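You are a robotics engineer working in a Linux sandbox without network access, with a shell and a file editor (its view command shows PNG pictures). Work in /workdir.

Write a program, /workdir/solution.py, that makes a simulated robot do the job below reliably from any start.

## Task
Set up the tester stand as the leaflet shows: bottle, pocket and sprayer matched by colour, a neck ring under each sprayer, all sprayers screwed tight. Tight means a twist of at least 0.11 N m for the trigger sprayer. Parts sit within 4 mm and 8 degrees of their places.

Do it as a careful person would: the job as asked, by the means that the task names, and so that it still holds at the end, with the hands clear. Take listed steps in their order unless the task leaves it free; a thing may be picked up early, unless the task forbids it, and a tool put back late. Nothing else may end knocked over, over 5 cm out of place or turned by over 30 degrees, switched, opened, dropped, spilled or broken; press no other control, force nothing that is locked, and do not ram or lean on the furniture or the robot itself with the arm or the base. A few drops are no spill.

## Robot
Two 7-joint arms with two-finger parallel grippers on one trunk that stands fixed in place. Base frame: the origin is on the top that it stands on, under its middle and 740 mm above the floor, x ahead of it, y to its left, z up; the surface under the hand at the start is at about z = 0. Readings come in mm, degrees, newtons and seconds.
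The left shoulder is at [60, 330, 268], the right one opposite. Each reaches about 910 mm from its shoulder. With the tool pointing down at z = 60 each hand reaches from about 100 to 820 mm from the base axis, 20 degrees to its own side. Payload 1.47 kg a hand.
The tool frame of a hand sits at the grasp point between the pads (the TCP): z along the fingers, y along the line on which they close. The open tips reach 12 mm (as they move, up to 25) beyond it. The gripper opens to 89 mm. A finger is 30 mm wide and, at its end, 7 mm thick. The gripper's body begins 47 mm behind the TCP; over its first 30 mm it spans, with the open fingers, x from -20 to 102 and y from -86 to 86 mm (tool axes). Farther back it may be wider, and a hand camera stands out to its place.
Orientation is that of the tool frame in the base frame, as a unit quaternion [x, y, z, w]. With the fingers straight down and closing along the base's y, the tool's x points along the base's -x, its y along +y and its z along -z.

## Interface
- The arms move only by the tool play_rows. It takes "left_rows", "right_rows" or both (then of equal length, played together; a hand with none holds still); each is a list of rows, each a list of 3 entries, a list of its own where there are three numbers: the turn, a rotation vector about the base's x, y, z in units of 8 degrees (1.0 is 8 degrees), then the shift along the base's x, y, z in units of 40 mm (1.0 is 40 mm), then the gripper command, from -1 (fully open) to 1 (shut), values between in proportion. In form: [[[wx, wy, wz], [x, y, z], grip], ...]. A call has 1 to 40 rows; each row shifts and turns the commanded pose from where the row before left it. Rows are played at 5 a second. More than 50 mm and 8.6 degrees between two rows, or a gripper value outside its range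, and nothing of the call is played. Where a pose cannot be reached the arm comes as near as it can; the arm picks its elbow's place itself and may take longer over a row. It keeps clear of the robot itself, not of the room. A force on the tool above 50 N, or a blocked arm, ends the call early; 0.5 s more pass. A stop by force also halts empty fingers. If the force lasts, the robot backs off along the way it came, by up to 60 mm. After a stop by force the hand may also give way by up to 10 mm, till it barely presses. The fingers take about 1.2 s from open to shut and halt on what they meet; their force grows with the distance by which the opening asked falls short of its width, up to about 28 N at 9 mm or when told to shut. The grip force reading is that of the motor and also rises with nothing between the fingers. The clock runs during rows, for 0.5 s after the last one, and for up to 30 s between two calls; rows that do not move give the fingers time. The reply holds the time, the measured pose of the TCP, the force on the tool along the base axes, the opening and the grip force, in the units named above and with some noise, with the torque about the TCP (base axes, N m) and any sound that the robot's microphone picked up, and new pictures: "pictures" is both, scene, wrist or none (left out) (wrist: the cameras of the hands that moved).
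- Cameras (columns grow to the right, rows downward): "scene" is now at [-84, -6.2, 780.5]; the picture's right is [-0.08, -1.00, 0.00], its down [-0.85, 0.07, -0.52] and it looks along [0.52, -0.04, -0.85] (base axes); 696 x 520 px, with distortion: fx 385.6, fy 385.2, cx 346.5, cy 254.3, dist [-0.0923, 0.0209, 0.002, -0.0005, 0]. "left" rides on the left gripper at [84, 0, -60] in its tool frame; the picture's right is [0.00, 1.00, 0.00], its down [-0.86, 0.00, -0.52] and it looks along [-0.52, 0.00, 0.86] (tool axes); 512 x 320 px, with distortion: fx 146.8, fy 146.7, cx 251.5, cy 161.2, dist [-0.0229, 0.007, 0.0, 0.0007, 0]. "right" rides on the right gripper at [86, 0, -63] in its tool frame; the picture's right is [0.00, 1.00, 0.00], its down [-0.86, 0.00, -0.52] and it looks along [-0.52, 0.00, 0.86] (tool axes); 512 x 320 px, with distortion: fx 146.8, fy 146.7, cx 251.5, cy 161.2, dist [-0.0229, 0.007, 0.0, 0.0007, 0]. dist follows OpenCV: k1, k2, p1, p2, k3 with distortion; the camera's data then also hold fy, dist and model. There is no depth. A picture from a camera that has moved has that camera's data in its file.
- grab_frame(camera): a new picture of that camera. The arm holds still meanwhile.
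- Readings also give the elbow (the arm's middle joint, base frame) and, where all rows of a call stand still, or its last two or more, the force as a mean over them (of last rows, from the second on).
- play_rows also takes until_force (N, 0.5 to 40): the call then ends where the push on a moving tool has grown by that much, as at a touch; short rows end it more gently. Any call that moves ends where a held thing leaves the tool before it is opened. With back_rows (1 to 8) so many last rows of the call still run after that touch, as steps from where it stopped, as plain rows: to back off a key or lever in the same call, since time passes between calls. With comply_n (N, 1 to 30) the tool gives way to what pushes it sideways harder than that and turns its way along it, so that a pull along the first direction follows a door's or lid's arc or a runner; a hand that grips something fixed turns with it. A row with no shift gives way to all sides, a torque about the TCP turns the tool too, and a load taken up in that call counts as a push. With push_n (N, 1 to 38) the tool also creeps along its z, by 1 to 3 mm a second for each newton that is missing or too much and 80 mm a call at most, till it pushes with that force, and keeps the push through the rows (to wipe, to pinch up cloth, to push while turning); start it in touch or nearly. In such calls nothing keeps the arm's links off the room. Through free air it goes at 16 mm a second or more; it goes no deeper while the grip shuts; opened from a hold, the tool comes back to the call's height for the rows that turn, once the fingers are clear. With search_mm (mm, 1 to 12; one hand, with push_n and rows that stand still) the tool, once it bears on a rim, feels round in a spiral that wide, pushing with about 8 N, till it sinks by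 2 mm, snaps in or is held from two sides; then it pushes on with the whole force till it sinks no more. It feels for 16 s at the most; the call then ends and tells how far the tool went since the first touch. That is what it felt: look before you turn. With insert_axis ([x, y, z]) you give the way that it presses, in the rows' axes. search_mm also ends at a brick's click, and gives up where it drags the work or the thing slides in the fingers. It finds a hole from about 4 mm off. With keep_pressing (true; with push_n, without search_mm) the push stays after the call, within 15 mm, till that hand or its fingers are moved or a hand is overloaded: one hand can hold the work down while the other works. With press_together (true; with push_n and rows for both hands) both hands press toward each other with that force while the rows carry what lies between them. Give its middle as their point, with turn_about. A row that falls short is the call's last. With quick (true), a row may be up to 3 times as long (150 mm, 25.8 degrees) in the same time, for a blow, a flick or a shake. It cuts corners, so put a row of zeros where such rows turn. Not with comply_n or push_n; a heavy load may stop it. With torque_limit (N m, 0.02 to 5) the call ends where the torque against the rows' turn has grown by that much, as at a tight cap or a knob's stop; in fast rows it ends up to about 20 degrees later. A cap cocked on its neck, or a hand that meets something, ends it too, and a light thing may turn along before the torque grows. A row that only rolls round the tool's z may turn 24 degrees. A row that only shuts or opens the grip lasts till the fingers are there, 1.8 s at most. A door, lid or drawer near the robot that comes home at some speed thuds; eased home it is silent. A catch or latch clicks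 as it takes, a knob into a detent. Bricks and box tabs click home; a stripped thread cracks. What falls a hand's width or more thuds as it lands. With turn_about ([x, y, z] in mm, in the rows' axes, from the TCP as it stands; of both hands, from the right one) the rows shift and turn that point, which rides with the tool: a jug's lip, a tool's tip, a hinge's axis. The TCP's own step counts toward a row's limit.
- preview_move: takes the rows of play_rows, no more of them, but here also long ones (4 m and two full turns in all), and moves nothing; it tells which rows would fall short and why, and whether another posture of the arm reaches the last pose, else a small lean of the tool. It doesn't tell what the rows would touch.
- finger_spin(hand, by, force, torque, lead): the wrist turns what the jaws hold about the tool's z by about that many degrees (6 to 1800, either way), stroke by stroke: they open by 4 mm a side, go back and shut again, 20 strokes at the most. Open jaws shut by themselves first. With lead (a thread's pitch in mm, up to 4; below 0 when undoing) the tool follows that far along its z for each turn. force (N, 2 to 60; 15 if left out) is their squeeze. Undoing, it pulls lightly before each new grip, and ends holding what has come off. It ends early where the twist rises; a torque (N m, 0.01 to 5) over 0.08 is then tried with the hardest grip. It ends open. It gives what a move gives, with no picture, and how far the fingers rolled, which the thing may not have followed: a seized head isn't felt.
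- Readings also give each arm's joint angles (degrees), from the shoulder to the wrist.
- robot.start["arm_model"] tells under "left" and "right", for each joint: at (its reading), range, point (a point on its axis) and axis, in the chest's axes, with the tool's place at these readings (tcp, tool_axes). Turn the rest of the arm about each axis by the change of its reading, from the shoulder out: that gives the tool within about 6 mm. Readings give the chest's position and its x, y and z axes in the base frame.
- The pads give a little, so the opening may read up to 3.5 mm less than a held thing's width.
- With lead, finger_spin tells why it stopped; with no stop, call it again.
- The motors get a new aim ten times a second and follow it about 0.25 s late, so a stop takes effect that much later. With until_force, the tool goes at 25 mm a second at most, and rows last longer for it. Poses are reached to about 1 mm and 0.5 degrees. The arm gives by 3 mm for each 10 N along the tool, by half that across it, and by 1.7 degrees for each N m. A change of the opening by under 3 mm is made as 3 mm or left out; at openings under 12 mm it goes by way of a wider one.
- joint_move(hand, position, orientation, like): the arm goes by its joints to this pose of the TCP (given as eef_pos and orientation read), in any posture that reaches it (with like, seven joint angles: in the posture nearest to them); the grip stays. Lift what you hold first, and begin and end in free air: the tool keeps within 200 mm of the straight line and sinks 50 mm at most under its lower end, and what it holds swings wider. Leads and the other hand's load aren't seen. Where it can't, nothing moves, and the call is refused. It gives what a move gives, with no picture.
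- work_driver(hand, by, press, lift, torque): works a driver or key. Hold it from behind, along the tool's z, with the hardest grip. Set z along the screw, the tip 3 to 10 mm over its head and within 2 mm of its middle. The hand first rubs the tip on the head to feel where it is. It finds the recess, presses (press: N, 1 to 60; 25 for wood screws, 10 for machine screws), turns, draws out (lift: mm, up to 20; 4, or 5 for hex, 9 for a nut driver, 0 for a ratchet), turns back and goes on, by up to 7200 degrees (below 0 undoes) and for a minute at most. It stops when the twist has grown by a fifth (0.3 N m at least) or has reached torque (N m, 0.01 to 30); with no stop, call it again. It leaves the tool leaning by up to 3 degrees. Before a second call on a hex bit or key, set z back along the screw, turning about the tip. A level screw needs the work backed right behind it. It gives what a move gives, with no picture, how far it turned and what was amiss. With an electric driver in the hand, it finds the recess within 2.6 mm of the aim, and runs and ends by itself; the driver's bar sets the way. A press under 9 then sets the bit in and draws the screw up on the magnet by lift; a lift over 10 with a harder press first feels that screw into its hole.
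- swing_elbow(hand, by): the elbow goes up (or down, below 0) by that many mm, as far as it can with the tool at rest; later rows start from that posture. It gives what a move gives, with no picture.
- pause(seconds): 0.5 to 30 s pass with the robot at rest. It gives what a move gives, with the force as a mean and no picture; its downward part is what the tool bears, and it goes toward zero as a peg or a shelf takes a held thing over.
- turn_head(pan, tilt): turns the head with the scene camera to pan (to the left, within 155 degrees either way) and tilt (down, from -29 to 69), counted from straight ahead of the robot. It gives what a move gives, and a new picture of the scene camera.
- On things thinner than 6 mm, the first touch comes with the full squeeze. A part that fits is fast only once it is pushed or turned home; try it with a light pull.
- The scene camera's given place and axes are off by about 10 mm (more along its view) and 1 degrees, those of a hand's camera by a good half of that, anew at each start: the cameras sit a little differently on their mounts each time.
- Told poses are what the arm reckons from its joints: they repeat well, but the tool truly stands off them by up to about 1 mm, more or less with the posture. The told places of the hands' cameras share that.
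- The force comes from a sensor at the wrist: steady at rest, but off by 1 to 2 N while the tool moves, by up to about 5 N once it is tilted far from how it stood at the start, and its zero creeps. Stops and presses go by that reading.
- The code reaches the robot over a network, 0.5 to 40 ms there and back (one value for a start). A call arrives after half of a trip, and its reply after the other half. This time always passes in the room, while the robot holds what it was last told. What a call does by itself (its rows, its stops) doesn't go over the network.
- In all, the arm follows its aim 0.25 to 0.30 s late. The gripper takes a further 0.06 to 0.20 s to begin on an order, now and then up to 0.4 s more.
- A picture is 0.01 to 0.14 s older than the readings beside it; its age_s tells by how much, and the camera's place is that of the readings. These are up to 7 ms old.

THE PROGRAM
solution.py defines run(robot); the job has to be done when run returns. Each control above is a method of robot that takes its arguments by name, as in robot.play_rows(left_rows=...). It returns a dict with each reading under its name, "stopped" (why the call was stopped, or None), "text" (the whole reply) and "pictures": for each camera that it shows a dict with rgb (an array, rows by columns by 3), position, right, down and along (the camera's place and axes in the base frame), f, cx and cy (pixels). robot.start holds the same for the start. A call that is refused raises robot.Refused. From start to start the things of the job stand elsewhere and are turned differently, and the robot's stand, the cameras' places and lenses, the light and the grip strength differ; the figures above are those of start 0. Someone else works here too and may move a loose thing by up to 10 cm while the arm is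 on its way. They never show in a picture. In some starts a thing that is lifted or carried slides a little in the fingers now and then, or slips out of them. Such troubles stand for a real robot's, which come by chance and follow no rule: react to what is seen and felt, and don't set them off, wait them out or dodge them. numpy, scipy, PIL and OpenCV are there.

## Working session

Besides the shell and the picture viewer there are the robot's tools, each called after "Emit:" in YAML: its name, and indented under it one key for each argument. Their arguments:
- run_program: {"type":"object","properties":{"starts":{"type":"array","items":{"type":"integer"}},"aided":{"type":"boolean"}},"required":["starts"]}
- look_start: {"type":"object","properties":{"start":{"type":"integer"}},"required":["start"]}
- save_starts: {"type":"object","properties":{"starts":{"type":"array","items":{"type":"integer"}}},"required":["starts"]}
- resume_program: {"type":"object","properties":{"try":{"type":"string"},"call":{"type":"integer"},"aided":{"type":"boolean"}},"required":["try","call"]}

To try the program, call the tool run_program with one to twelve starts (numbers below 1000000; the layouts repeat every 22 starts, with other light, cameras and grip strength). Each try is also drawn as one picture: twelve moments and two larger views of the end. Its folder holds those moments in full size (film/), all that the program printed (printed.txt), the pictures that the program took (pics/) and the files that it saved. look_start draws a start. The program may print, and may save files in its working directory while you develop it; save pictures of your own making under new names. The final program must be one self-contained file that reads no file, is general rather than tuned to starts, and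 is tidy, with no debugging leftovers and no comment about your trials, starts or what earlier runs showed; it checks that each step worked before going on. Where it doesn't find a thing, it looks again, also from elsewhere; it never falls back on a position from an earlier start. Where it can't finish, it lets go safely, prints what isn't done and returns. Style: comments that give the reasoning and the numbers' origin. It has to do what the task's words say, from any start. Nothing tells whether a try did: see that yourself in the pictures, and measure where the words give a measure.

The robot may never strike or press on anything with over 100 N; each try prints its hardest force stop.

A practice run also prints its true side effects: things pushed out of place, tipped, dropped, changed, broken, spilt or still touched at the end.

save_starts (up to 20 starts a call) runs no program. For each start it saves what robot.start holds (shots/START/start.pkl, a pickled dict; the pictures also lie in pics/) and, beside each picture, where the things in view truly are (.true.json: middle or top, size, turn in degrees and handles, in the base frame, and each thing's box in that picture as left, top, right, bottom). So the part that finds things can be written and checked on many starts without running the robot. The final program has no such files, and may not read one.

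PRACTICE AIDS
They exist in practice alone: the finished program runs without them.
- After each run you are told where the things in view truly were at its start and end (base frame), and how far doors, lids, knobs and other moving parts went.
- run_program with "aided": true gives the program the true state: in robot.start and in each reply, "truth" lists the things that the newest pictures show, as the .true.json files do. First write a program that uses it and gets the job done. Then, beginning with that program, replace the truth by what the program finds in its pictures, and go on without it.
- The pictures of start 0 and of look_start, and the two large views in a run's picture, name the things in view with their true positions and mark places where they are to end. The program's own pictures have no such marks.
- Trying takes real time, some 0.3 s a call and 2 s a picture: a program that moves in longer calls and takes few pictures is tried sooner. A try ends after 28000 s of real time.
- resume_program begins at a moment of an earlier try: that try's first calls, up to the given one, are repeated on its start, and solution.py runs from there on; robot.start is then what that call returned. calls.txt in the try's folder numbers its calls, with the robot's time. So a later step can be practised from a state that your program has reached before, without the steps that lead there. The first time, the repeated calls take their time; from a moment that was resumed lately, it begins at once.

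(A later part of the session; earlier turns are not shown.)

```bash
cd /workdir; cat dev/s8*.py
```

```text
from s7_bench import *  #DEV

# ---------------------------------------------------------------- picking up and handing over

# The tool's pose in the thing's frame, and whether the thing can be put in its place with this grasp.
Grasp = collections.namedtuple('Grasp', 'pose width cost placing')
BACK = shift(z=-80)     # from here the hand camera has the grasp point in the middle of its picture
NEAR = shift(z=-42)     # here the fingertips are just clear of the thing, whatever the grasp
CLEAR = shift(z=-60)    # to here the hand draws back when it has let go
# A grasp by one hand: its opening and posture, and from where (in the tool frame) it looks and goes in.
Pick = collections.namedtuple('Pick', 'hand grasp opening joints back', defaults=[None, BACK])
# How far each kind goes down from where it first meets its place.
ENTRY = {'bottle': POCKET_DEPTH, 'ring': MOUTH - SHOULDER, 'sprayer': TUBE + 3, 'post': SOCKET_DEPTH,
         'sign': SIGN_DEPTH}
HOVER = 12.0    # a held thing is measured this far over its place: more than it is likely to have slid
ODD = 100       # what an odd posture adds to a pick's cost: more than any usual pick costs
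# How a lying thing may be lifted out: straight up, or a little up (45 mm clear the stand's step), aside and up.
WAYS_OUT = [[Z * 140]] + [[Z * lift, moved(turn(Z, azimuth), X * aside), Z * (140 - lift)]
                          for aside in (5, 12, 25, 55, 90, 140) for lift in (10, 45) for azimuth in range(0, 360, 20)]
# Hand-overs are made low and in front of the stand if there is room, so that little can fall far.
MEETING_PLACES = [(x, y, z) for z in (230, 320, 410) for x in (260, 350, 440) for y in (0, -110, 110)]
MEETING_SWINGS = [turn(Z, yaw) @ turn(Y, -pitch) @ turn(X, roll)
                  for pitch in (0, 30, -30, 60) for yaw, roll in ((0, 0), (0, 20), (0, -20), (25, 0), (-25, 0))]


def grasps_at(tips, approach, closing, width, yaws=(0,), tilts=(0,), cost=0.0, placing=False):
    """Grasps with the fingertips at tips, turned about the thing's z, and tilted both ways about the closing line.

    Tilted, the leading corner of a finger (30 mm wide) keeps that depth and moves toward the middle.
    """
    grasps = []
    for yaw, tilt, side in itertools.product(yaws, {*tilts, *np.negative(tilts)}, (1, -1)):
        axes, slope = np.eye(4), math.sin(math.radians(tilt))
        axes[:3, :3] = np.c_[np.cross(closing, approach) * side, closing * side, approach]
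        pose = turn(Z, yaw) @ at(tips, axes) @ shift(12 * slope, 0, -15 * abs(slope)) @ turn(Y, tilt)
        grasps.append(Grasp(pose @ shift(z=-tip_depth(width)), width, cost + abs(tilt) / 15, placing))
    return grasps


@functools.cache
def grasps_of(kind):
    """Tilted grasps reach under the rack, and near an arm's foot, where its elbow cannot fold enough."""
    half_round, both_sides = range(0, 180, 15), (0, 180)
    if kind == 'bottle':
        # By the neck; by the body if it has fallen over; across the neck if the body lies against something.
        return (grasps_at(Z * (SHOULDER + 3), -Z, Y, 24, half_round, (0, 20, 35), placing=True)
                + grasps_at((12, 0, 70), X, Y, 63.4, both_sides, (0, 30, 45))
                + grasps_at((0, 12, 70), Y, X, 42, both_sides, (0, 30, 45))
                + grasps_at((10, 0, SHOULDER + 21), X, Y, 24, range(0, 360, 15), (0, 30), cost=5))
    if kind == 'ring':          # upright, upside down and on its side
        return (grasps_at(Z * 3, -Z, Y, 39.5, half_round, (0, 15, 28), placing=True)
                + grasps_at(Z * 3, -Z, Y, 39.5, half_round, (45, 58))
                + grasps_at(Z * 15, Z, Y, 40.7, half_round, (0, 20, 35, 45, 58))
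                + grasps_at((7, 0, 9), X, Y, 40, range(0, 360, 15), (0, 20))
                + grasps_at((-3, 0, 9), X, Z, 18, range(0, 360, 15), cost=1)
                + grasps_at((-11, 0, 9), X, Z, 18, range(0, 360, 15), cost=3))
    if kind == 'sprayer':
        # By the head from above. With the camera at the nozzle's end, the trigger would hide the tube.
        grasps = [grasp for grasp in grasps_at(Z * 29, -Z, Y, 26, placing=True) if grasp.pose[0, 0] > 0]
        # A lying one is taken by its tube, which leaves the head free for the other hand.
        for z, yaw, beyond in itertools.product((-30, -52, -74, -95), (0, 12, -12, 25, -25, 45, -45), (12, 7)):
            grasps += grasps_at((0, beyond, z), Y, X, 4.2, (yaw, yaw + 180), (0, 20, 40, 60),
                                abs(yaw) / 12 + abs(z + 45) / 50 + 6 / beyond)
        for side, beyond in itertools.product((1, -1), (9, 2)):     # by the head, only to draw it into the open
            grasps += grasps_at((-8.4, beyond * side, 41), Y * side, X, 76, (0,), (0, 20, 40, 60), 6 + 4 / beyond)
            grasps += grasps_at((19, beyond * side, 27), Y * side, Z, 53.5, (0,), (0, 20, 40), 7 + 4 / beyond)
        return grasps
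    if kind == 'post':
        grasps = [grasp for end in (1, -1) for grasp in grasps_at(Z * 92 * end, -Z * end, Y, 16, (0, 90), placing=True)]
        for z in (0, 35, -35, 70, -70):     # across, as it lies; near its middle it does not swing
            grasps += grasps_at((5, 0, z), X, Y, 16, range(0, 360, 90), (0, 25, 45), abs(z) / 40)
        return grasps
    # The sign: by its board, off the middle only to move it, and by its socket if it has fallen over.
    grasps = grasps_at(Z * 57, -Z, X, 4.6, tilts=(0, 20, 30, 40, 55), placing=True)
    for y in (25, -25, 48, -48):
        grasps += grasps_at((0, y, 62), -Z, X, 4.6, tilts=(0, 15, 30, 45), cost=1)
    return grasps + grasps_at((7, 0, 10), X, Y, 24.7, both_sides, (0, 30, 45))


def path(start, shifts, stride):
    """Poses along shifts. The first 10 mm are left out, as what lies against something does so on any way."""
    corners = itertools.accumulate(shifts, lambda pose, step: shift(*step) @ pose, initial=start)
    return [pose for one, two in itertools.pairwise(corners) for pose in leg(one, two, stride)
            if apart(pose, start) > 10.1]


def points_down(tool, within):
    return lean(tool) > 180 - within


def off_the_table(tool, opening):
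    return (carried_points(opening, None, 4.0) @ tool[2, :3]).min() + tool[2, 3] > 2.3


def untidiness(thing):
    """The rank of the way in which the thing lies; a way that is not listed ranks last."""
    ups = [unit(up) for up, _ in rests_of(thing)]
    near = [any((thing.pose @ alike)[2, :3] @ up > 0.95 for alike in ALIKE[thing.kind]) for up in ups]
    return (near + [True]).index(True)


def handiest_rest(thing, grip, opening):
    """The rank and pose of the handiest way in which the thing can be set down with this grip."""
    ups = list(enumerate(up for up, _ in rests_of(thing)))
    if thing.kind == 'ring':        # it is so flat that it falls back on its base from a slant of up to 67 degrees
        ups[1:1] = [(0, moved(turn(Y, slant), Z)) for slant in (25, 45)]
    for rank, up in ups:
        rest = resting(thing.shape, up)
        rest = min((rest @ alike for alike in ALIKE[thing.kind]), key=lambda pose: (pose @ inverse(grip))[2, 2])
        if points_down(rest @ inverse(grip), 66) and off_the_table(rest @ inverse(grip), opening):
            return rank, rest
    return math.inf, None


def strain(joints):
    """Grows as the last joint nears its limit, or as the elbow or the wrist folds up or straightens."""
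    return ((joints[6] / 130) ** 2 + max(joints[3] - 152, 0) / 6 + max(55 - joints[3], 0) / 15
            + max(joints[5] - 115, 0) / 20 + max(25 - abs(joints[5]), 0) / 10)


def rights(thing, grasp):
    """Whether a bottle, ring or sign that has fallen over can be set down in a handier way with this grasp."""
    return (thing.kind in ('bottle', 'ring', 'sign')
            and handiest_rest(thing, inverse(grasp.pose), grasp.width)[0] < untidiness(thing))


class Hands:
    """Gets a thing into a hand that can put it in its place."""

    def __init__(self, bench):
        self.bench, self.robot = bench, bench.robot
        self.grasp = None       # how the thing in hand was gripped
        self.righting = False   # whether it was gripped only to be set down the right way up
        self.tried = []         # tool poses that were tried in this step and have not got it done
        self.misses = collections.Counter()     # how often the fingers did not get hold of each thing
        DEBUG.hands = self  #DEV

    # ------------------------------------------------------------ planning

    def times_tried(self, tool):
        """What has failed is not simply repeated: tool poses near one that was tried count as the same."""
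        return sum(apart(tool, pose) < 15 and angle_between(tool, pose) < 12 for pose in self.tried)

    def picks(self, hand, thing):
        """The grasps for which the hand has room and which its arm can reach, best first. Odd postures come last."""
        arm, space, ranked = self.robot.arms[hand], self.bench.space(hand, thing), []
        for grasp in grasps_of(thing.kind):
            tool = thing.pose @ grasp.pose
            for spare in (22, 12) if points_down(tool, 68) and off_the_table(tool, grasp.width) else ():
                opening = min(grasp.width + spare, WIDE)
                gap = space.gap(moved(tool, carried_points(opening, None, 4.0)), enough=12)
                for index, joints in enumerate([arm.posture(tool), *arm.odd_postures(tool)] if gap > 3.5 else ()):
                    if joints is not None and space.admits([joints], opening, 3):
                        cost = grasp.cost + 15 / min(gap, 12) + 20 / spare + strain(joints)
                        cost += 1.5 * self.times_tried(tool) + ODD * (index > 0)
                        ranked.append((cost, Pick(hand, grasp, opening, joints)))
                if gap >= 12:
                    break
        return [pick for _, pick in sorted(ranked, key=lambda entry: entry[0])]

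    def ways_out(self, thing):
        """The ways, best first, on which a lying thing grazes others hardly more than it must."""
        space, points = Space(None, self.bench.known(thing) + [MAST]), thing.shape.cloud(4.0)[0]
        grazing = [space.crowding(points, path(thing.pose, way, 5), 3.5) for way in WAYS_OUT]
        # Each point that passes within 2 mm counts about 2; each mm aside is made to count 0.3.
        ranked = sorted(zip(grazing, WAYS_OUT), key=lambda entry: entry[0] + 0.3 * np.linalg.norm(sum(entry[1])[:2]))
        return [way for cost, way in ranked if cost < 1.5 * min(grazing) + 20]

    def way_out(self, hand, thing, grasp, joints, ways_out):
        """The shifts by which the gripped thing comes free, or None: a sprayer may lie partly under the rack."""
        if thing.kind == 'sprayer' and lean(thing.pose) < 40:       # its tube is in a hole, aslant if it fell back
            return [thing.pose[:3, 2] * (TUBE + 15)] if grasp.pose[2, 3] > 0 else None
        if lean(thing.pose) < 30:
            return [Z * 10]
        space, tool = self.bench.space(hand, thing), thing.pose @ grasp.pose
        return next((way for way in ways_out(thing)
                     if space.follow(joints, path(tool, way, 15), grasp.width, 3) is not None), None)

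    def with_a_way(self, hand, thing, picks):
        """Those of picks with a free way there and out again."""
        start, itself = self.robot.joints(hand), Space(self.robot.arms[hand], [thing])
        space, everything, ways = self.bench.space(hand, thing), self.bench.space(hand), functools.cache(self.ways_out)
        if not everything.route(start, space.arm.tool(space.arm.parked), self.robot.opening(hand)):
            start = space.arm.parked        # the hand is in a tight spot, and will back off first
        for pick in picks:
            tool = thing.pose @ pick.grasp.pose
            if not (itself.fits(tool, pick.opening, 1.5) and self.way_out(hand, thing, pick.grasp, pick.joints, ways)):
                continue
            for ready in (tool @ BACK, raised(tool @ NEAR, 40)):        # the elbow may not fold enough for the first
                way = everything.route(start, ready, pick.opening, like=pick.joints)
                poses = leg(ready, tool @ NEAR, 8) + leg(tool @ NEAR, tool, 8)
                if way and space.follow(way.joints, poses, pick.opening, 3) is not None:
                    yield pick._replace(back=inverse(tool) @ ready)
                    break

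    def placement(self, hand, thing, grip, goals):
        """Of the poses in which the thing may end, the one that this hand and grip reach most easily. Or None."""
        arm, options = self.robot.arms[hand], []
        for goal in goals:
            tool = goal @ inverse(grip)
            above = raised(tool, ENTRY[thing.kind] + HOVER)
            joints = arm.posture(above) if points_down(tool, 70) else None
            if joints is not None:
                options.append((strain(joints), joints, leg(above, tool) + leg(tool, tool @ CLEAR), goal))
        arm_parts = self.bench.parked_parts(other(hand))
        # The fingers go close by the things that carry the place.
        for _, joints, poses, goal in sorted(options, key=lambda option: option[0]):
            hosts = [host for host in self.bench.known() if np.linalg.norm((host.pose - goal)[:2, 3]) < 15]
            if self.bench.space(hand, thing, *hosts, arm_parts=arm_parts).follow(joints, poses, 50, 6) is not None:
                return goal
        return None

    def meetings(self, giver, thing, grip, opening, goals):
        """Ways for the other hand to take the thing over and place it, as (the giver's pose, the taker's pick)."""
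        bench, taker, arms = self.bench, other(giver), self.robot.arms
        alone = Space(arms[taker], [Thing('hand', hand_shape(round(opening)), inverse(grip))])
        picks = [Pick(taker, grasp, grasp.width + 24) for grasp in grasps_of(thing.kind)
                 if grasp.placing and not grasp.cost]
        picks = [pick for pick in picks if alone.fits(pick.grasp.pose, pick.opening, 4, table=False)
                 and self.placement(taker, thing, inverse(pick.grasp.pose), goals) is not None]
        # The farther apart the two hands, the better.
        picks.sort(key=lambda pick: -round(apart(pick.grasp.pose, inverse(grip)), -1))
        space = bench.space(giver, thing)
        for place, pick in itertools.product(MEETING_PLACES, picks[:4]):
            # The two tools make a V, each leaning toward its own side, with the giver's camera uppermost.
            tools = inverse(grip), pick.grasp.pose
            half = math.acos(np.clip(tools[0][:3, 2] @ tools[1][:3, 2], -1, 1)) / 2
            wanted = [(0, -arms[hand].side * math.sin(half), -math.cos(half)) for hand in (giver, taker)]
            square = turn(Rotation.align_vectors(wanted + [Z], [tools[0][:3, 2], tools[1][:3, 2], tools[0][:3, 0]],
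                                                 (1, 1, 0.01))[0].as_rotvec(degrees=True))
            for swing in MEETING_SWINGS:
                pose = shift(*place) @ swing @ square @ shift(*-(tools[0] + tools[1])[:3, 3] / 2)
                give, take = (pose @ tool for tool in tools)
                giving, ready = arms[giver].posture(give), arms[taker].posture(take @ BACK)
                if (giving is None or ready is None or max(strain(giving), strain(ready)) > 2 or self.times_tried(give)
                        or not space.admits([giving], opening, 20, thing.put(grip))):
                    continue
                room = bench.space(taker, thing, arm_parts=[MAST, *arms[giver].parts(giving, give, opening)])
                if (room.follow(ready, leg(take @ BACK, take), pick.opening, 4) is not None
                        and arms[giver].track(giving, leg(give, give @ BACK))):
                    yield give, pick

    def choose(self, things, goals):
        """The thing and pick that lead to one of goals in the fewest steps."""
        picks = functools.cache(self.picks)

        def options(suits, tries=2):
            for thing in things:
                for hand in self.bench.hands_for(thing.middle()):
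                    suited = (pick for pick in picks(hand, thing)
                              if suits(thing, pick.grasp) and self.times_tried(thing.pose @ pick.grasp.pose) < tries)
                    for pick in itertools.islice(self.with_a_way(hand, thing, suited), 8):
                        yield thing, pick, inverse(pick.grasp.pose)

        for thing, pick, grip in options(lambda thing, grasp: grasp.placing):
            if self.placement(pick.hand, thing, grip, goals) is not None:
                return thing, pick
        for thing, pick, _ in options(rights):
            return thing, pick
        for thing, pick, grip in options(lambda thing, grasp: not grasp.placing):
            if any(self.meetings(pick.hand, thing, grip, pick.grasp.width, goals)):
                return thing, pick
        for thing, pick, _ in options(lambda thing, grasp: True, math.inf):       # to move it to a better spot
            return thing, pick
        raise HemmedIn(f'no hand can get at the {things[0].name}')

    def in_the_way(self, thing):
        """The loose neighbours without any one of which a hand could get at the thing."""
        found = []
        for neighbour in self.bench.known(thing, *self.bench.fixed):
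            if cdist(neighbour.points(), thing.points()).min() < 150:
                pose, neighbour.pose = neighbour.pose, None
                if any(any(self.with_a_way(hand, thing, self.picks(hand, thing))) for hand in HANDS):
                    found.append(neighbour)
                neighbour.pose = pose
        return found

    # ------------------------------------------------------------ doing

    def grip(self, hand, thing, grasp):
        """Goes in, the last of it by touch, and shuts the fingers."""
        robot, tool = self.robot, thing.pose @ grasp.pose
        self.bench.glide(hand, tool @ NEAR, self.bench.space(hand, thing), exact=True)
        if robot.touch(hand, tool, 5) and apart(robot.pose(hand), tool) > 3:
            robot.go(hand, tool @ NEAR)
            raise Trouble(f'the {hand} hand touched something on its way to the {thing.name}')
        opening = robot.asked[hand]
        robot.open_to(hand, max(grasp.width - 12, 0))       # 9 mm short of the width gives the full force
        DEBUG.log('  gripped', thing.name, robot.opening(hand), robot.force(hand), (inverse(robot.pose(hand)) @ tool)[:3, 3])  #DEV
        # The pads give by up to 3.5 mm.
        if not max(grasp.width - 5, 0.5) < robot.opening(hand) < grasp.width + 4:
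            robot.open_to(hand, opening)
            robot.go(hand, tool @ NEAR)
            raise Trouble(f'the {hand} hand did not get hold of the {thing.name}')
        # Shutting, the pads draw the thing to the middle between them and turn it square to them.
        missed = inverse(robot.pose(hand)) @ tool
        remaining = twist(np.r_[missed[:3, 3], rotvec(missed)] * (1, 0, 1, 0, 1, 0))
        self.grasp, self.bench.grips[hand] = grasp, (thing, remaining @ inverse(grasp.pose))

    def take(self, things, goals):
        """Grips one of things and tells with which hand. It looks again on arrival, as things get moved."""
        bench, robot = self.bench, self.robot
        for _ in range(5):
            if all(thing.pose is None for thing in things):
                bench.seek(things[0])
            bench.seek_all()
            located = [thing for thing in things if thing.pose is not None]
            if not located:
                continue
            thing, (hand, grasp, opening, like, back) = self.choose(located, goals)
            DEBUG.tag = 'pick'; DEBUG.log('pick', thing.name, hand, (thing.pose @ grasp.pose)[:3, 3], f'tilt {180 - lean(thing.pose @ grasp.pose):.0f}', opening, grasp.cost, like.round())  #DEV
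            planned = thing.pose
            self.tried.append(planned @ grasp.pose)
            robot.open_to(hand, opening)
            bench.travel(hand, planned @ grasp.pose @ back, like)
            views = [robot.view(hand)]
            if not bench.refresh(views, thing):
                if thing.pose is not None:      # else it may just show badly from here, so this counts as a try
                    self.tried.pop()
                bench.find(views, around(planned[:3, 3], 300))
            elif (offset(thing, planned, thing.pose) < 10
                  and bench.space(hand, thing).fits(thing.pose @ grasp.pose, opening, 2)):
                self.righting = rights(thing, grasp)
                try:
                    self.grip(hand, thing, grasp)
                    return hand
                except Trouble:
                    self.misses[thing] += 1
                    if self.misses[thing] % 2 == 0:     # it is not where it seems to be, and is sought anew
                        bench.forget(thing)
                    raise
        raise Trouble(f'the {things[0].name} was never where it had been seen')

    def pick_up(self, things, goals):
        """Lifts one of things by touch, and puts it back if it catches on something. Tells with which hand."""
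        hand = self.take(things, goals)
        robot, thing, way = self.robot, self.bench.grips[hand][0], []
        for step in self.way_out(hand, thing, self.grasp, robot.joints(hand), self.ways_out) or WAYS_OUT[0]:
            DEBUG.log('  way out', step) if not step[2] else 0  #DEV
            way.append(robot.pose(hand))
            if robot.touch(hand, shift(*step) @ way[-1], 8):
                if robot.holds(hand):
                    for pose in reversed(way):
                        robot.touch(hand, pose, 5)
                    self.let_go(hand)
                raise Trouble(f'the {thing.name} did not come free')
        return hand

    def let_go(self, hand):
        """Opens by 10 mm a side and draws back along the fingers."""
        bench, robot, space = self.bench, self.robot, self.bench.space(hand)
        del bench.grips[hand]
        robot.open_to(hand, min(robot.opening(hand) + 20, WIDE))
        with contextlib.suppress(Balked):       # the other arm may be in the way of the last of it
            bench.glide(hand, robot.pose(hand) @ CLEAR, space)

    def hand_over(self, giver, goals):
        """The other hand measures the held thing and takes it over. Tells whether there was a way."""
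        bench, robot, taker = self.bench, self.robot, other(giver)
        thing, grip = bench.grips[giver]
        bench.park(taker)
        space = bench.space(giver)
        for give, pick in self.meetings(giver, thing, grip, robot.opening(giver), goals):
            if bench.route(giver, give, space):
                break
        else:
            return False
        DEBUG.tag = 'over'; DEBUG.log('hand over', thing.name, give[:3, 3])  #DEV
        self.tried.append(give)
        robot.open_to(taker, pick.opening)
        bench.travel(giver, give)
        for _ in range(3):
            ready = robot.pose(giver) @ bench.grips[giver][1] @ pick.grasp.pose @ BACK
            bench.travel(taker, ready)
            bench.measure(giver, [robot.view(taker)], ACROSS_HAND)
            if apart(thing.pose @ pick.grasp.pose @ BACK, ready) < 10:
                break
        self.grip(taker, thing, pick.grasp)
        self.let_go(giver)
        bench.park(giver)
        return True

    def set_down(self, hand):
        """Puts the held thing on a free spot that both hands reach with ease, or an upright sprayer in the rack."""
        bench, robot = self.bench, self.robot
        thing, grip = bench.grips[hand]
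        space, rest = bench.space(hand), handiest_rest(thing, grip, robot.opening(hand))[1]
        if rest is None:
            hover = TUBE + HOVER
            poses = sorted((hole for hole in bench.rack_holes() if space.gap(moved(hole, [Z * 30])) > 25),
                           key=lambda hole: -apart(hole, thing.pose))
        else:
            hover, spots = 25, sorted(itertools.product(range(140, 580, 40), range(-520, 560, 40)),
                                      key=lambda spot: math.dist(spot, (260, 0)))
            poses = (shift(*spot) @ turn(Z, yaw) @ rest for spot in spots for yaw in range(0, 360, 45))
            poses = (pose for pose in poses if space.gap(thing.put(pose).points(), enough=50) > 45)
        for tool in (pose @ inverse(grip) for pose in poses):
            joints = None if self.times_tried(tool) else space.arm.posture(tool)
            if (joints is not None and strain(joints) < 2
                    and space.follow(joints, leg(tool, tool @ CLEAR, 10), robot.opening(hand) + 20, 3) is not None
                    and bench.route(hand, raised(tool, hover), space)):
                DEBUG.log('set down', thing.name, (tool @ grip)[:3, 3], f'lean {lean(tool @ grip):.0f}')  #DEV
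                self.tried.append(tool)
                bench.travel(hand, raised(tool, hover))
                robot.touch(hand, raised(tool, -1), 3)
                if apart(robot.pose(hand), tool) > 15:
                    raise Trouble(f'the {thing.name} met something on its way down')
                self.let_go(hand)
                if thing.kind == 'ring':        # it rocks or rolls to rest, so it is looked for anew
                    bench.forget(thing)
                return
        raise Trouble(f'there is no free spot for the {thing.name}')

    def fetch(self, things, goals):
        """Gives the hand that holds one of things, and the pose among goals in which it can put it."""
        bench = self.bench
        for _ in range(7):
            try:
                hand = next(iter(bench.grips), None) or self.pick_up(things, goals)
            except HemmedIn:
                neighbours = [each for thing in things if thing.pose is not None for each in self.in_the_way(thing)]
                if not neighbours:
                    raise
                hand = self.pick_up(neighbours, [])
            wanted = bench.grips[hand][0] in things
            goal = self.placement(hand, *bench.grips[hand], goals) if wanted and self.grasp.placing else None
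            if goal is not None:
                return hand, goal
            if not wanted or self.grasp.placing or self.righting or not self.hand_over(hand, goals):
                self.set_down(hand)
        raise Trouble(f'no hand gets the {things[0].name} to its place')

    def recover(self):
        """After trouble: notes what has left the fingers, frees what is not carried and gets the hands some room."""
        bench, robot = self.bench, self.robot
        robot.call('pause', seconds=2)      # for what fell to come to rest
        bench.known()
        for hand in HANDS:
            if hand in bench.grips:
                robot.open_to(hand, robot.asked[hand])      # a stop halts the fingers; empty ones now shut
            if hand in bench.grips and not robot.holds(hand):
                DEBUG.log('  dropped', robot.pose(hand)[:3, 3], [(t['centre'], t['tilt']) for t in DEBUG.truth if bench.grips[hand][0].kind in t['name']])  #DEV
                bench.forget(bench.grips.pop(hand)[0])
            elif hand not in bench.grips and robot.holds(hand):
                robot.open_to(hand, min(robot.opening(hand) + 16, WIDE))
        if len(bench.grips) == 2:       # the giver's grasp is the older one
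            self.let_go(next(iter(bench.grips)))
        for hand in HANDS:
            space = bench.space(hand, arm_parts=[MAST])
            if not space.fits(robot.pose(hand), robot.opening(hand), 10, bench.load(hand)):
                bench.back_off(hand)
```

```bash
cd /workdir; grep -n "SURE\b\|^THERE\|LEANING" dev/s*.py; cat dev/ed.py; cat dev/s9*.py
```

```text
dev/s3_view.py:179:LEANING = (20,) * 6
dev/s7_bench.py:22:SURE, THERE, GONE = 0.58, 0.43, 0.29
dev/s7_bench.py:209:            possible = apart(pose, guess.pose) < 6 and quality > SURE
dev/s7_bench.py:262:        if lying > SURE + 0.07:
dev/s7_bench.py:264:        settle = functools.partial(self.settle, thing, views=views, reaches=(10, 7, 5, 3, 2, 1.5), play=LEANING)
dev/s7_bench.py:276:        if quality > max(SURE, lying + 0.1):
dev/s7_bench.py:283:            if self.settle(thing, thing.pose, views)[1] < SURE:
dev/s7_bench.py:414:            if results[-1][0] > SURE:
def sub(f,*pairs):
    s=open(f).read()
    for a,b in pairs:
        assert s.count(a)==1,(f,a,s.count(a))
        s=s.replace(a,b)
    open(f,'w').write(s)
def between(f,a,b,new):
    s=open(f).read(); i=s.index(a); j=s.index(b,i) if b else len(s)
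    open(f,'w').write(s[:i]+new+s[j:])
from s8_hands import *  #DEV

# ---------------------------------------------------------------- the job

THREADED = MOUTH - 4    # the height of a sprayer's collar on its bottle where the thread takes
# From there the thread has three turns to its stop. The seal is met 30 degrees before, and the twist then
# grows by about 0.006 N m a degree; 4 degrees short of the stop it is well over what is asked for.
SEAL, TIGHT_AT, PITCH = 1050.0, 1076.0, 3.0
TIGHT = 0.155           # the 0.11 N m asked for, the thread's own friction (0.03) and the sensor's noise
AT_STOP = 0.18          # the twist with the seal fully pressed
CLEAR_OF_HEAD = 42.0    # an opening that passes a sprayer's head and does not reach its neighbours
SEATED = (1.5, 1.5, 0.3, 0.5, 0.5, 2)       # how far a thing that is in place may be from where it is thought
ATTEMPTS = 8            # failures of one step after which the job is given up

# One of things is to go onto host, at the pose seat in the host's frame.
Step = collections.namedtuple('Step', 'words things host seat')


class Job:
    """Puts the things in their places and screws the sprayers on."""

    def __init__(self, controls):
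        controls = DEBUG.wrap(controls)  #DEV
        self.robot = Robot(controls)
        self.bench = Bench(self.robot)
        self.hands = Hands(self.bench)
        self.screwed = {}       # how far each sprayer on a bottle has been turned, till it is tight
        self.failures = collections.Counter()       # of each step
        self.undone = collections.Counter()         # how often each sprayer was unscrewed again
        DEBUG.job = self; DEBUG.restore(self)  #DEV

    # ------------------------------------------------------------ putting a thing in its place

    def line_up(self, hand, host, seat):
        """Brings the held thing over its seat on host; gives the tool's pose for the seat itself.

        Both are measured in the same pictures, so that most of the cameras' errors drop out.
        """
        bench = self.bench
        thing, seen = bench.grips[hand][0], host.put(host.pose)
        height = ENTRY[thing.kind] + HOVER
        for attempt in range(3):
            bench.travel(hand, raised(seen.pose @ seat, height) @ inverse(bench.grips[hand][1]))
            # The end of a long thing is far off after a small swing, and what has slid has swung too.
            views, seen.pose = bench.inspect(hand, attempt > 0 or thing.kind not in ('bottle', 'ring')), host.pose
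            fit(views, [seen], bench.known(host), SEATED)
            quality, length = match(views, seen, bench.known(host))
            if quality < GONE / 2 and length > 50:      # the sign hides most of the post
                if host is not bench.stand:
                    bench.forget(host)
                raise Trouble(f'the {host.name} is not to be seen under the {thing.name}')
            miss = offset(thing, thing.pose, raised(seen.pose @ seat, height))
            DEBUG.log('  line up', host.name, seen.middle() - host.middle(), quality, 'miss', miss, DEBUG.off(self.robot, seen))  #DEV
            if miss < 4:
                break
        return seen.pose @ seat @ inverse(bench.grips[hand][1])

    def lower(self, hand, tool, force=5):
        """Goes down till it touches, at most 4 mm past tool; tells how far short of tool it ended."""
        robot = self.robot
        robot.touch(hand, raised(tool, -4), force)
        DEBUG.log('  lowered', (robot.pose(hand) - tool)[:3, 3], robot.force(hand))  #DEV
        if not robot.holds(hand):
            raise Trouble(f'the {hand} hand has lost its load')
        return (robot.pose(hand) - tool)[2, 3]

    def has_caught(self, hand, sprayer):
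        """Whether the held sprayer has taken the thread: then a lift takes the bottle along."""
        bench, robot, lift = self.bench, self.robot, 24     # less than a pocket's depth
        bottle, landed, qualities = bench.bottles[sprayer.colour], robot.pose(hand), []
        robot.touch(hand, raised(landed, lift), 8)
        view = robot.view(hand)
        others = [thing for thing in bench.known(bottle) if thing.kind != 'ring']
        for height in (0, lift):
            seen = bottle.put(raised(bottle.pose, height))
            fit([view], [seen], others, SEATED)
            qualities.append(match([view], seen, others)[0])
        DEBUG.log('  caught?', np.array(qualities))  #DEV
        self.lower(hand, landed)
        return qualities[1] > qualities[0]

    def feel_in(self, hand, tool, rim, enough):
        """Lowers the held thing over a rim, that high over its seat, till it is less than enough short of tool.

        Where it lands on the rim, the torque at the wrist tells on which side. A ring, collar or socket is
        then moved toward that side, a bottle or post away from it. It is lifted for that, as it would
        drag a loose bottle or post along. It tells how far short it ended.
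        """
        robot, (thing, grip) = self.robot, self.bench.grips[hand]
        step = {'bottle': -1.6, 'post': -1.0}.get(thing.kind, 1.0)
        # The arm's give makes some 10 N of 5.5 mm. So much under its edge would swing a bottle in the fingers.
        press = 3.5 if thing.kind == 'bottle' else 5.5
        drift = np.zeros(3)
        for attempt in itertools.count():
            robot.go(hand, raised(tool, rim + 4), exact=True)
            free = robot.wrench(hand)
            rim = self.lower(hand, tool)
            # A sprayer that has slid in the fingers takes the thread sooner than reckoned.
            if rim < enough or (attempt and thing.kind == 'sprayer' and self.has_caught(hand, thing)):
                return rim
            if attempt == (3 if thing.kind == 'post' else 10):      # pressing swings the post in the fingers
                robot.go(hand, raised(tool, ENTRY[thing.kind] + HOVER))
                raise Trouble(f'the {thing.name} does not go in')
            landed = robot.pose(hand)
            robot.play(hand, leg(landed, raised(landed, -press)), rest=0)
            force, torque = robot.wrench(hand) - free
            pressed = robot.pose(hand)
            axis = (pressed @ grip - pressed)[:3, 3]
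            if thing.kind != 'sprayer':
                axis[2] = moved(pressed @ grip, thing.shape.corners)[:, 2].min() - pressed[2, 3]
            side = ((axis[2] * force + 1000 * np.cross(Z, torque)) / max(force[2], 1) - axis) * (1, 1, 0)
            # A pocket's bevels twist a bottle that is askew toward the way in which it fits.
            couple = torque[2] - np.cross(axis + side, force)[2] / 1000
            yaw = 2.5 * np.sign(couple) if thing.kind in ('bottle', 'post') and abs(couple) > 0.05 else 0
            DEBUG.log('  pressed', (pressed - tool)[:3, 3], force, torque, 'side', side, couple, yaw)  #DEV
            if force[2] > 2:
                # A third of the last step is kept: that speeds a long way and shortens a step back.
                middle, drift = shift(*(landed @ grip)[:3, 3]), (unit(side) * step + drift / 3) * (yaw == 0)
                tool = shift(*drift) @ middle @ turn(Z, yaw) @ inverse(middle) @ tool
                robot.go(hand, raised(landed, 2))
            else:       # it has slipped over the rim, and goes on from there
                rim -= press + 4

    def put(self, things, host, seat):
        """Puts one of things on its seat, which is given in the host's frame."""
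        bench, robot, kind = self.bench, self.robot, things[0].kind
        goals = [host.pose @ seat @ alike for alike in ALIKE[kind]]
        for thing in things:        # what slipped out over its place may have fallen right into it
            if kind != 'sprayer' and not bench.grips and thing not in bench.given_up:
                bench.seek(thing)
                if any(apart(thing.pose, goal) < 3.5 and angle_between(thing.pose, goal) < 10 for goal in goals):
                    return bench.fixed.add(thing)
        hand, goal = self.hands.fetch(things, goals)
        thing = bench.grips[hand][0]
        bench.bound_for[thing] = goal
        DEBUG.tag = 'place'  #DEV
        tool = self.line_up(hand, host, inverse(host.pose) @ goal)
        if kind == 'sprayer':       # first the tube goes into the mouth, then the collar over the neck
            robot.go(hand, raised(tool, ENTRY[kind] + 6), exact=True)
            if self.lower(hand, raised(tool, 20), 3) > 0:
                robot.go(hand, raised(tool, ENTRY[kind] + HOVER))
                raise Trouble("the tube missed the bottle's mouth")
            self.feel_in(hand, tool, MOUTH - THREADED + 1, 2.2)
            held = robot.pose(hand) @ bench.grips[hand][1]
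            bench.grips[hand] = thing, inverse(robot.pose(hand)) @ raised(held, (goal - held)[2, 3])
            self.screwed[thing] = 0.0
        else:
            # A thing that has slid in the fingers is seated that much sooner; one that only seemed to, later.
            met = self.feel_in(hand, tool, ENTRY[kind] + 2, 10) > -3.5
            if not met and kind != 'sign':
                self.lower(hand, raised(tool, -HOVER))
            if kind == 'post':      # beside its socket it goes as deep, and would fall over
                bench.inspect(hand, True)
            if (kind == 'post' and offset(thing, thing.pose, goal) > 12) or (kind == 'sign' and not met):
                robot.touch(hand, raised(robot.pose(hand), ENTRY[kind] + HOVER), 8)
                raise Trouble(f'the {thing.name} went down beside its place')
            self.hands.let_go(hand)
            self.check(hand, thing, goal)

    def check(self, hand, thing, goal):
        """Looks whether the thing is at goal, and if so counts it as placed."""
        bench = self.bench
        DEBUG.tag = 'check'  #DEV
        view, thing.pose = self.robot.view(hand), goal
        fit([view], [thing], bench.known(thing), SEATED)
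        quality = match([view], thing, bench.known(thing))[0]
        DEBUG.log('placed', thing.name, thing.middle() - thing.put(goal).middle(), rotvec(thing.pose @ inverse(goal)), quality, DEBUG.off(self.robot, thing), 't', self.robot.reading['time'])  #DEV
        if quality < GONE:
            bench.forget(thing)
            raise Trouble(f'the {thing.name} is not in its place')
        bench.fixed.add(thing)

    # ------------------------------------------------------------ screwing

    def swivel(self, hand, sprayer, angle, **options):
        """Turns the gripped sprayer clockwise about its own axis; tells why it was stopped, if it was."""
        robot, axis = self.robot, shift(*sprayer.pose[:3, 3])
        start, count = robot.pose(hand), math.ceil(abs(angle) / 8)
        poses = [axis @ turn(Z, -angle * (k + 1) / count) @ inverse(axis) @ start for k in range(count)]
        stopped = robot.play(hand, poses, **options)
        turned = angle / 2 + wrap(heading(start) - heading(robot.pose(hand)) - angle / 2)
        rise = PITCH * (max(self.screwed[sprayer], 0) - max(self.screwed[sprayer] + turned, 0)) / 360
        sprayer.pose = axis @ shift(z=rise) @ turn(Z, -turned) @ inverse(axis) @ sprayer.pose
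        self.screwed[sprayer] += turned
        return stopped

    def regrip(self, hand, sprayer, sense):
        """Lets go of the head and takes it again half a turn back; it is oblong, so less will not do."""
        robot, shut = self.robot, self.robot.asked[hand]
        tool = sprayer.pose @ grasps_of('sprayer')[0].pose
        tool = max((tool @ half for half in HALF_TURNS), key=lambda pose: -pose[:3, 0] @ robot.pose(hand)[:3, 0])
        robot.open_to(hand, CLEAR_OF_HEAD)
        clear = raised(robot.pose(hand), 34)
        roll = [clear @ turn(Z, -20 * k * sense) for k in range(1, 10)]     # a row that only rolls may turn 24 degrees
        robot.play(hand, leg(robot.pose(hand), clear) + roll, rest=0)
        robot.go(hand, raised(tool, 34))
        robot.go(hand, tool, exact=True)
        robot.open_to(hand, shut)
        if not robot.holds(hand):
            raise Trouble(f'the {hand} hand did not get hold of the {sprayer.name} again')

    def wind(self, hand, sprayer, up_to, **options):
        """Turns the sprayer till its count is up_to or it is stopped, in strokes as long as the wrist allows."""
        robot, sense = self.robot, np.sign(up_to - self.screwed[sprayer])
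        for _ in range(12):
            tool, left = robot.pose(hand), abs(up_to - self.screwed[sprayer])
            room = max(angle for angle in range(0, 260, 20) if robot.arms[hand].track(
                robot.joints(hand), [tool @ turn(Z, part * sense) for part in range(20, angle + 1, 20)]))
            last = left + 50 <= room        # the last stroke leaves room for tightening
            stroke = left if last else min(room, left - 20)
            stopped = stroke > 0 and self.swivel(hand, sprayer, stroke * sense, **options)
            DEBUG.log('  stroke', self.screwed[sprayer], (robot.pose(hand) - sprayer.pose)[:3, 3], robot.force(hand), robot.torque(hand)[2], robot.joints(hand)[6], robot.opening(hand), (stopped or '')[:60])  #DEV
            if last or stopped:
                return
            self.regrip(hand, sprayer, sense)
        raise Trouble(f'the {hand} wrist has no room to turn the {sprayer.name}')

    def tighten(self, hand, sprayer, zero):
        """A stop by torque backs off again, so the end is felt for in small steps; tells whether it came.

        Once it is tight, it is still turned on to bring the nozzle to the front, but not against the stop.
        """
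        robot, end = self.robot, self.screwed[sprayer] + 45
        while self.screwed[sprayer] < end:
            felt = robot.torque(hand)[2] - zero
            if felt > TIGHT - 0.04:
                felt = robot.wrench(hand)[1, 2] - zero
            DEBUG.log('  tighten', self.screwed[sprayer], felt, heading(sprayer.pose))  #DEV
            if felt > (TIGHT if self.screwed[sprayer] > TIGHT_AT - 3 else AT_STOP):
                return True
            if self.swivel(hand, sprayer, 7 if felt < 0.06 else 2.5):
                raise Trouble(f'the {sprayer.name} is stuck')
        return False

    def screw(self, sprayer):
        """Screws the sprayer tight. If that comes at the wrong count, it is cocked or askew, and is undone again."""
        bench, robot = self.bench, self.robot
        hand = next(iter(bench.grips), None) or self.hands.take([sprayer], [self.bench.bound_for[sprayer]])
        bench.known()
        del bench.grips[hand]       # from here on the bottle carries it
        zero = robot.wrench(hand)[1, 2]
        DEBUG.log('  engaged', sprayer.pose[:3, 3], heading(sprayer.pose), zero)  #DEV
        if self.screwed[sprayer] < SEAL:
            self.wind(hand, sprayer, SEAL, push_n=4, torque_limit=0.15)
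        tight = self.tighten(hand, sprayer, zero)
        if not tight:       # the thread may have taken late
            self.wind(hand, sprayer, self.screwed[sprayer] + 400, push_n=4, torque_limit=0.1)
            tight = self.tighten(hand, sprayer, zero)
        # Of the 8 degrees allowed, one is kept for the measuring. A nozzle that is askew a third time is left so.
        tolerance = 7 if self.undone[sprayer] < 2 else 180
        if not tight or abs(self.screwed[sprayer] - TIGHT_AT) > tolerance:
            self.undone[sprayer] += 1
            self.screwed[sprayer] = min(self.screwed[sprayer], TIGHT_AT)
            self.wind(hand, sprayer, -60, push_n=1)
            del self.screwed[sprayer]
            raise Trouble(f'the {sprayer.name} did not get tight with its nozzle to the front')
        robot.open_to(hand, CLEAR_OF_HEAD)
        robot.go(hand, raised(robot.pose(hand), 60))
        self.check(hand, sprayer, sprayer.pose)
        del self.screwed[sprayer]

    # ------------------------------------------------------------ the whole

    def steps(self):
        """What the leaflet still asks for, stage by stage."""
        bench, stages = self.bench, [[], [], [], [], []]
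        loose = [ring for ring in bench.rings if ring not in bench.fixed]
        for colour, bottle in bench.bottles.items():
            sprayer, place = bench.sprayers[colour], bench.stand.pose @ shift(*SEATS[colour])
            if bottle not in bench.fixed:
                stages[0].append(Step(f'the {bottle.name} in its pocket', [bottle], bench.stand, shift(*SEATS[colour])))
            if all(ring in loose or apart(ring.pose, raised(place, SHOULDER)) > 20 for ring in bench.rings):
                rings = sorted(loose, key=lambda ring: 0 if ring.pose is None else apart(ring.pose, place))
                stages[1].insert(0, Step(f'a ring on the {bottle.name}', rings, bottle, shift(z=SHOULDER)))
            if sprayer not in bench.fixed:
                # The thread takes wherever it is begun, so the nozzle is set to end up at the front.
                place = bottle.pose if bottle in bench.fixed else place
                seat = inverse(place) @ at(moved(place, Z * THREADED), bench.stand.pose) @ turn(Z, TIGHT_AT)
                stages[2].append(Step(f'the {sprayer.name} tight on its bottle', [sprayer], bottle, seat))
        if bench.post not in bench.fixed:
            seat = shift(z=SOCKET_FLOOR + POST_LENGTH / 2)
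            stages[3].append(Step('the post in its socket', [bench.post], bench.stand, seat))
        else:       # of the poses in which it looks the same, the one that is square with the stand
            bench.post.pose = min((bench.post.pose @ alike for alike in ALIKE['post']),
                                  key=lambda pose: angle_between(pose, bench.stand.pose))
        if bench.sign not in bench.fixed:
            seat = shift(z=POST_LENGTH / 2 - SIGN_DEPTH)
            stages[4].append(Step('the sign on the post', [bench.sign], bench.post, seat))
        return [stage for stage in stages if stage]

    def work(self):
        """Does step after step. After trouble the state is taken anew from what is felt and seen."""
        bench, hands = self.bench, self.hands
        bench.survey()
        if DEBUG.survey_only:  #DEV
            DEBUG.truth = self.robot.controls.start['truth'] + DEBUG.seen  #DEV
            for t in bench.things: DEBUG.log('result', t.name, *(['MISSING'] if t.pose is None else [t.middle(), DEBUG.off(self.robot, t)]))  #DEV
            raise DEBUG.Enough()  #DEV
        while stages := self.steps():
            # What is in hand is finished first. Else a step that fails waits for the others of its stage,
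            # whose things may be in its way.
            begun = [held for held, _ in bench.grips.values()] + list(self.screwed)
            step = min(stages[0], key=lambda step: (not set(begun) & set(step.things), self.failures[step.words] // 3))
            try:
                if not self.screwed:
                    self.put(step.things, step.host, step.seat)
                if self.screwed:
                    self.screw(step.things[0])
                hands.tried.clear()
                bench.bound_for.clear()
            except Trouble as trouble:
                DEBUG.log('TROUBLE', step.words, '-', trouble, 't', self.robot.reading['time'])  #DEV
                DEBUG.tag = 'trouble'; self.robot.view('scene')  #DEV
                self.failures[step.words] += 1
                if self.failures[step.words] == ATTEMPTS:
                    raise
                with contextlib.suppress(Trouble):
                    hands.recover()
                    # What keeps failing in this grip is put down, to be looked at and gripped anew.
                    if bench.grips and self.failures[step.words] % 2 == 0:
                        hands.set_down(next(iter(bench.grips)))

    def finish(self):
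        """Puts down what is still held and takes the hands clear."""
        with contextlib.suppress(Trouble):
            self.hands.recover()
        for hand in [*self.bench.grips] * 3:
            with contextlib.suppress(Trouble):
                if hand in self.bench.grips:
                    self.hands.set_down(hand)
        for hand in HANDS:
            with contextlib.suppress(Trouble):
                if hand in self.bench.grips:        # no spot was found: straight down till it rests
                    self.robot.touch(hand, at(self.robot.pose(hand)[:3, 3] * (1, 1, 0), self.robot.pose(hand)), 3)
                    self.hands.let_go(hand)
                self.bench.park(hand)


def run(robot):
    job = Job(robot)
    try:
        job.work()
    except DEBUG.Enough: pass  #DEV
    except Trouble as trouble:
        left = [step.words for stage in job.steps() for step in stage] if job.bench.stand.pose is not None else ['all']
        print(f'Stopped: {trouble}. Not done: {"; ".join(left)}.')
    finally:
        job.finish()
```

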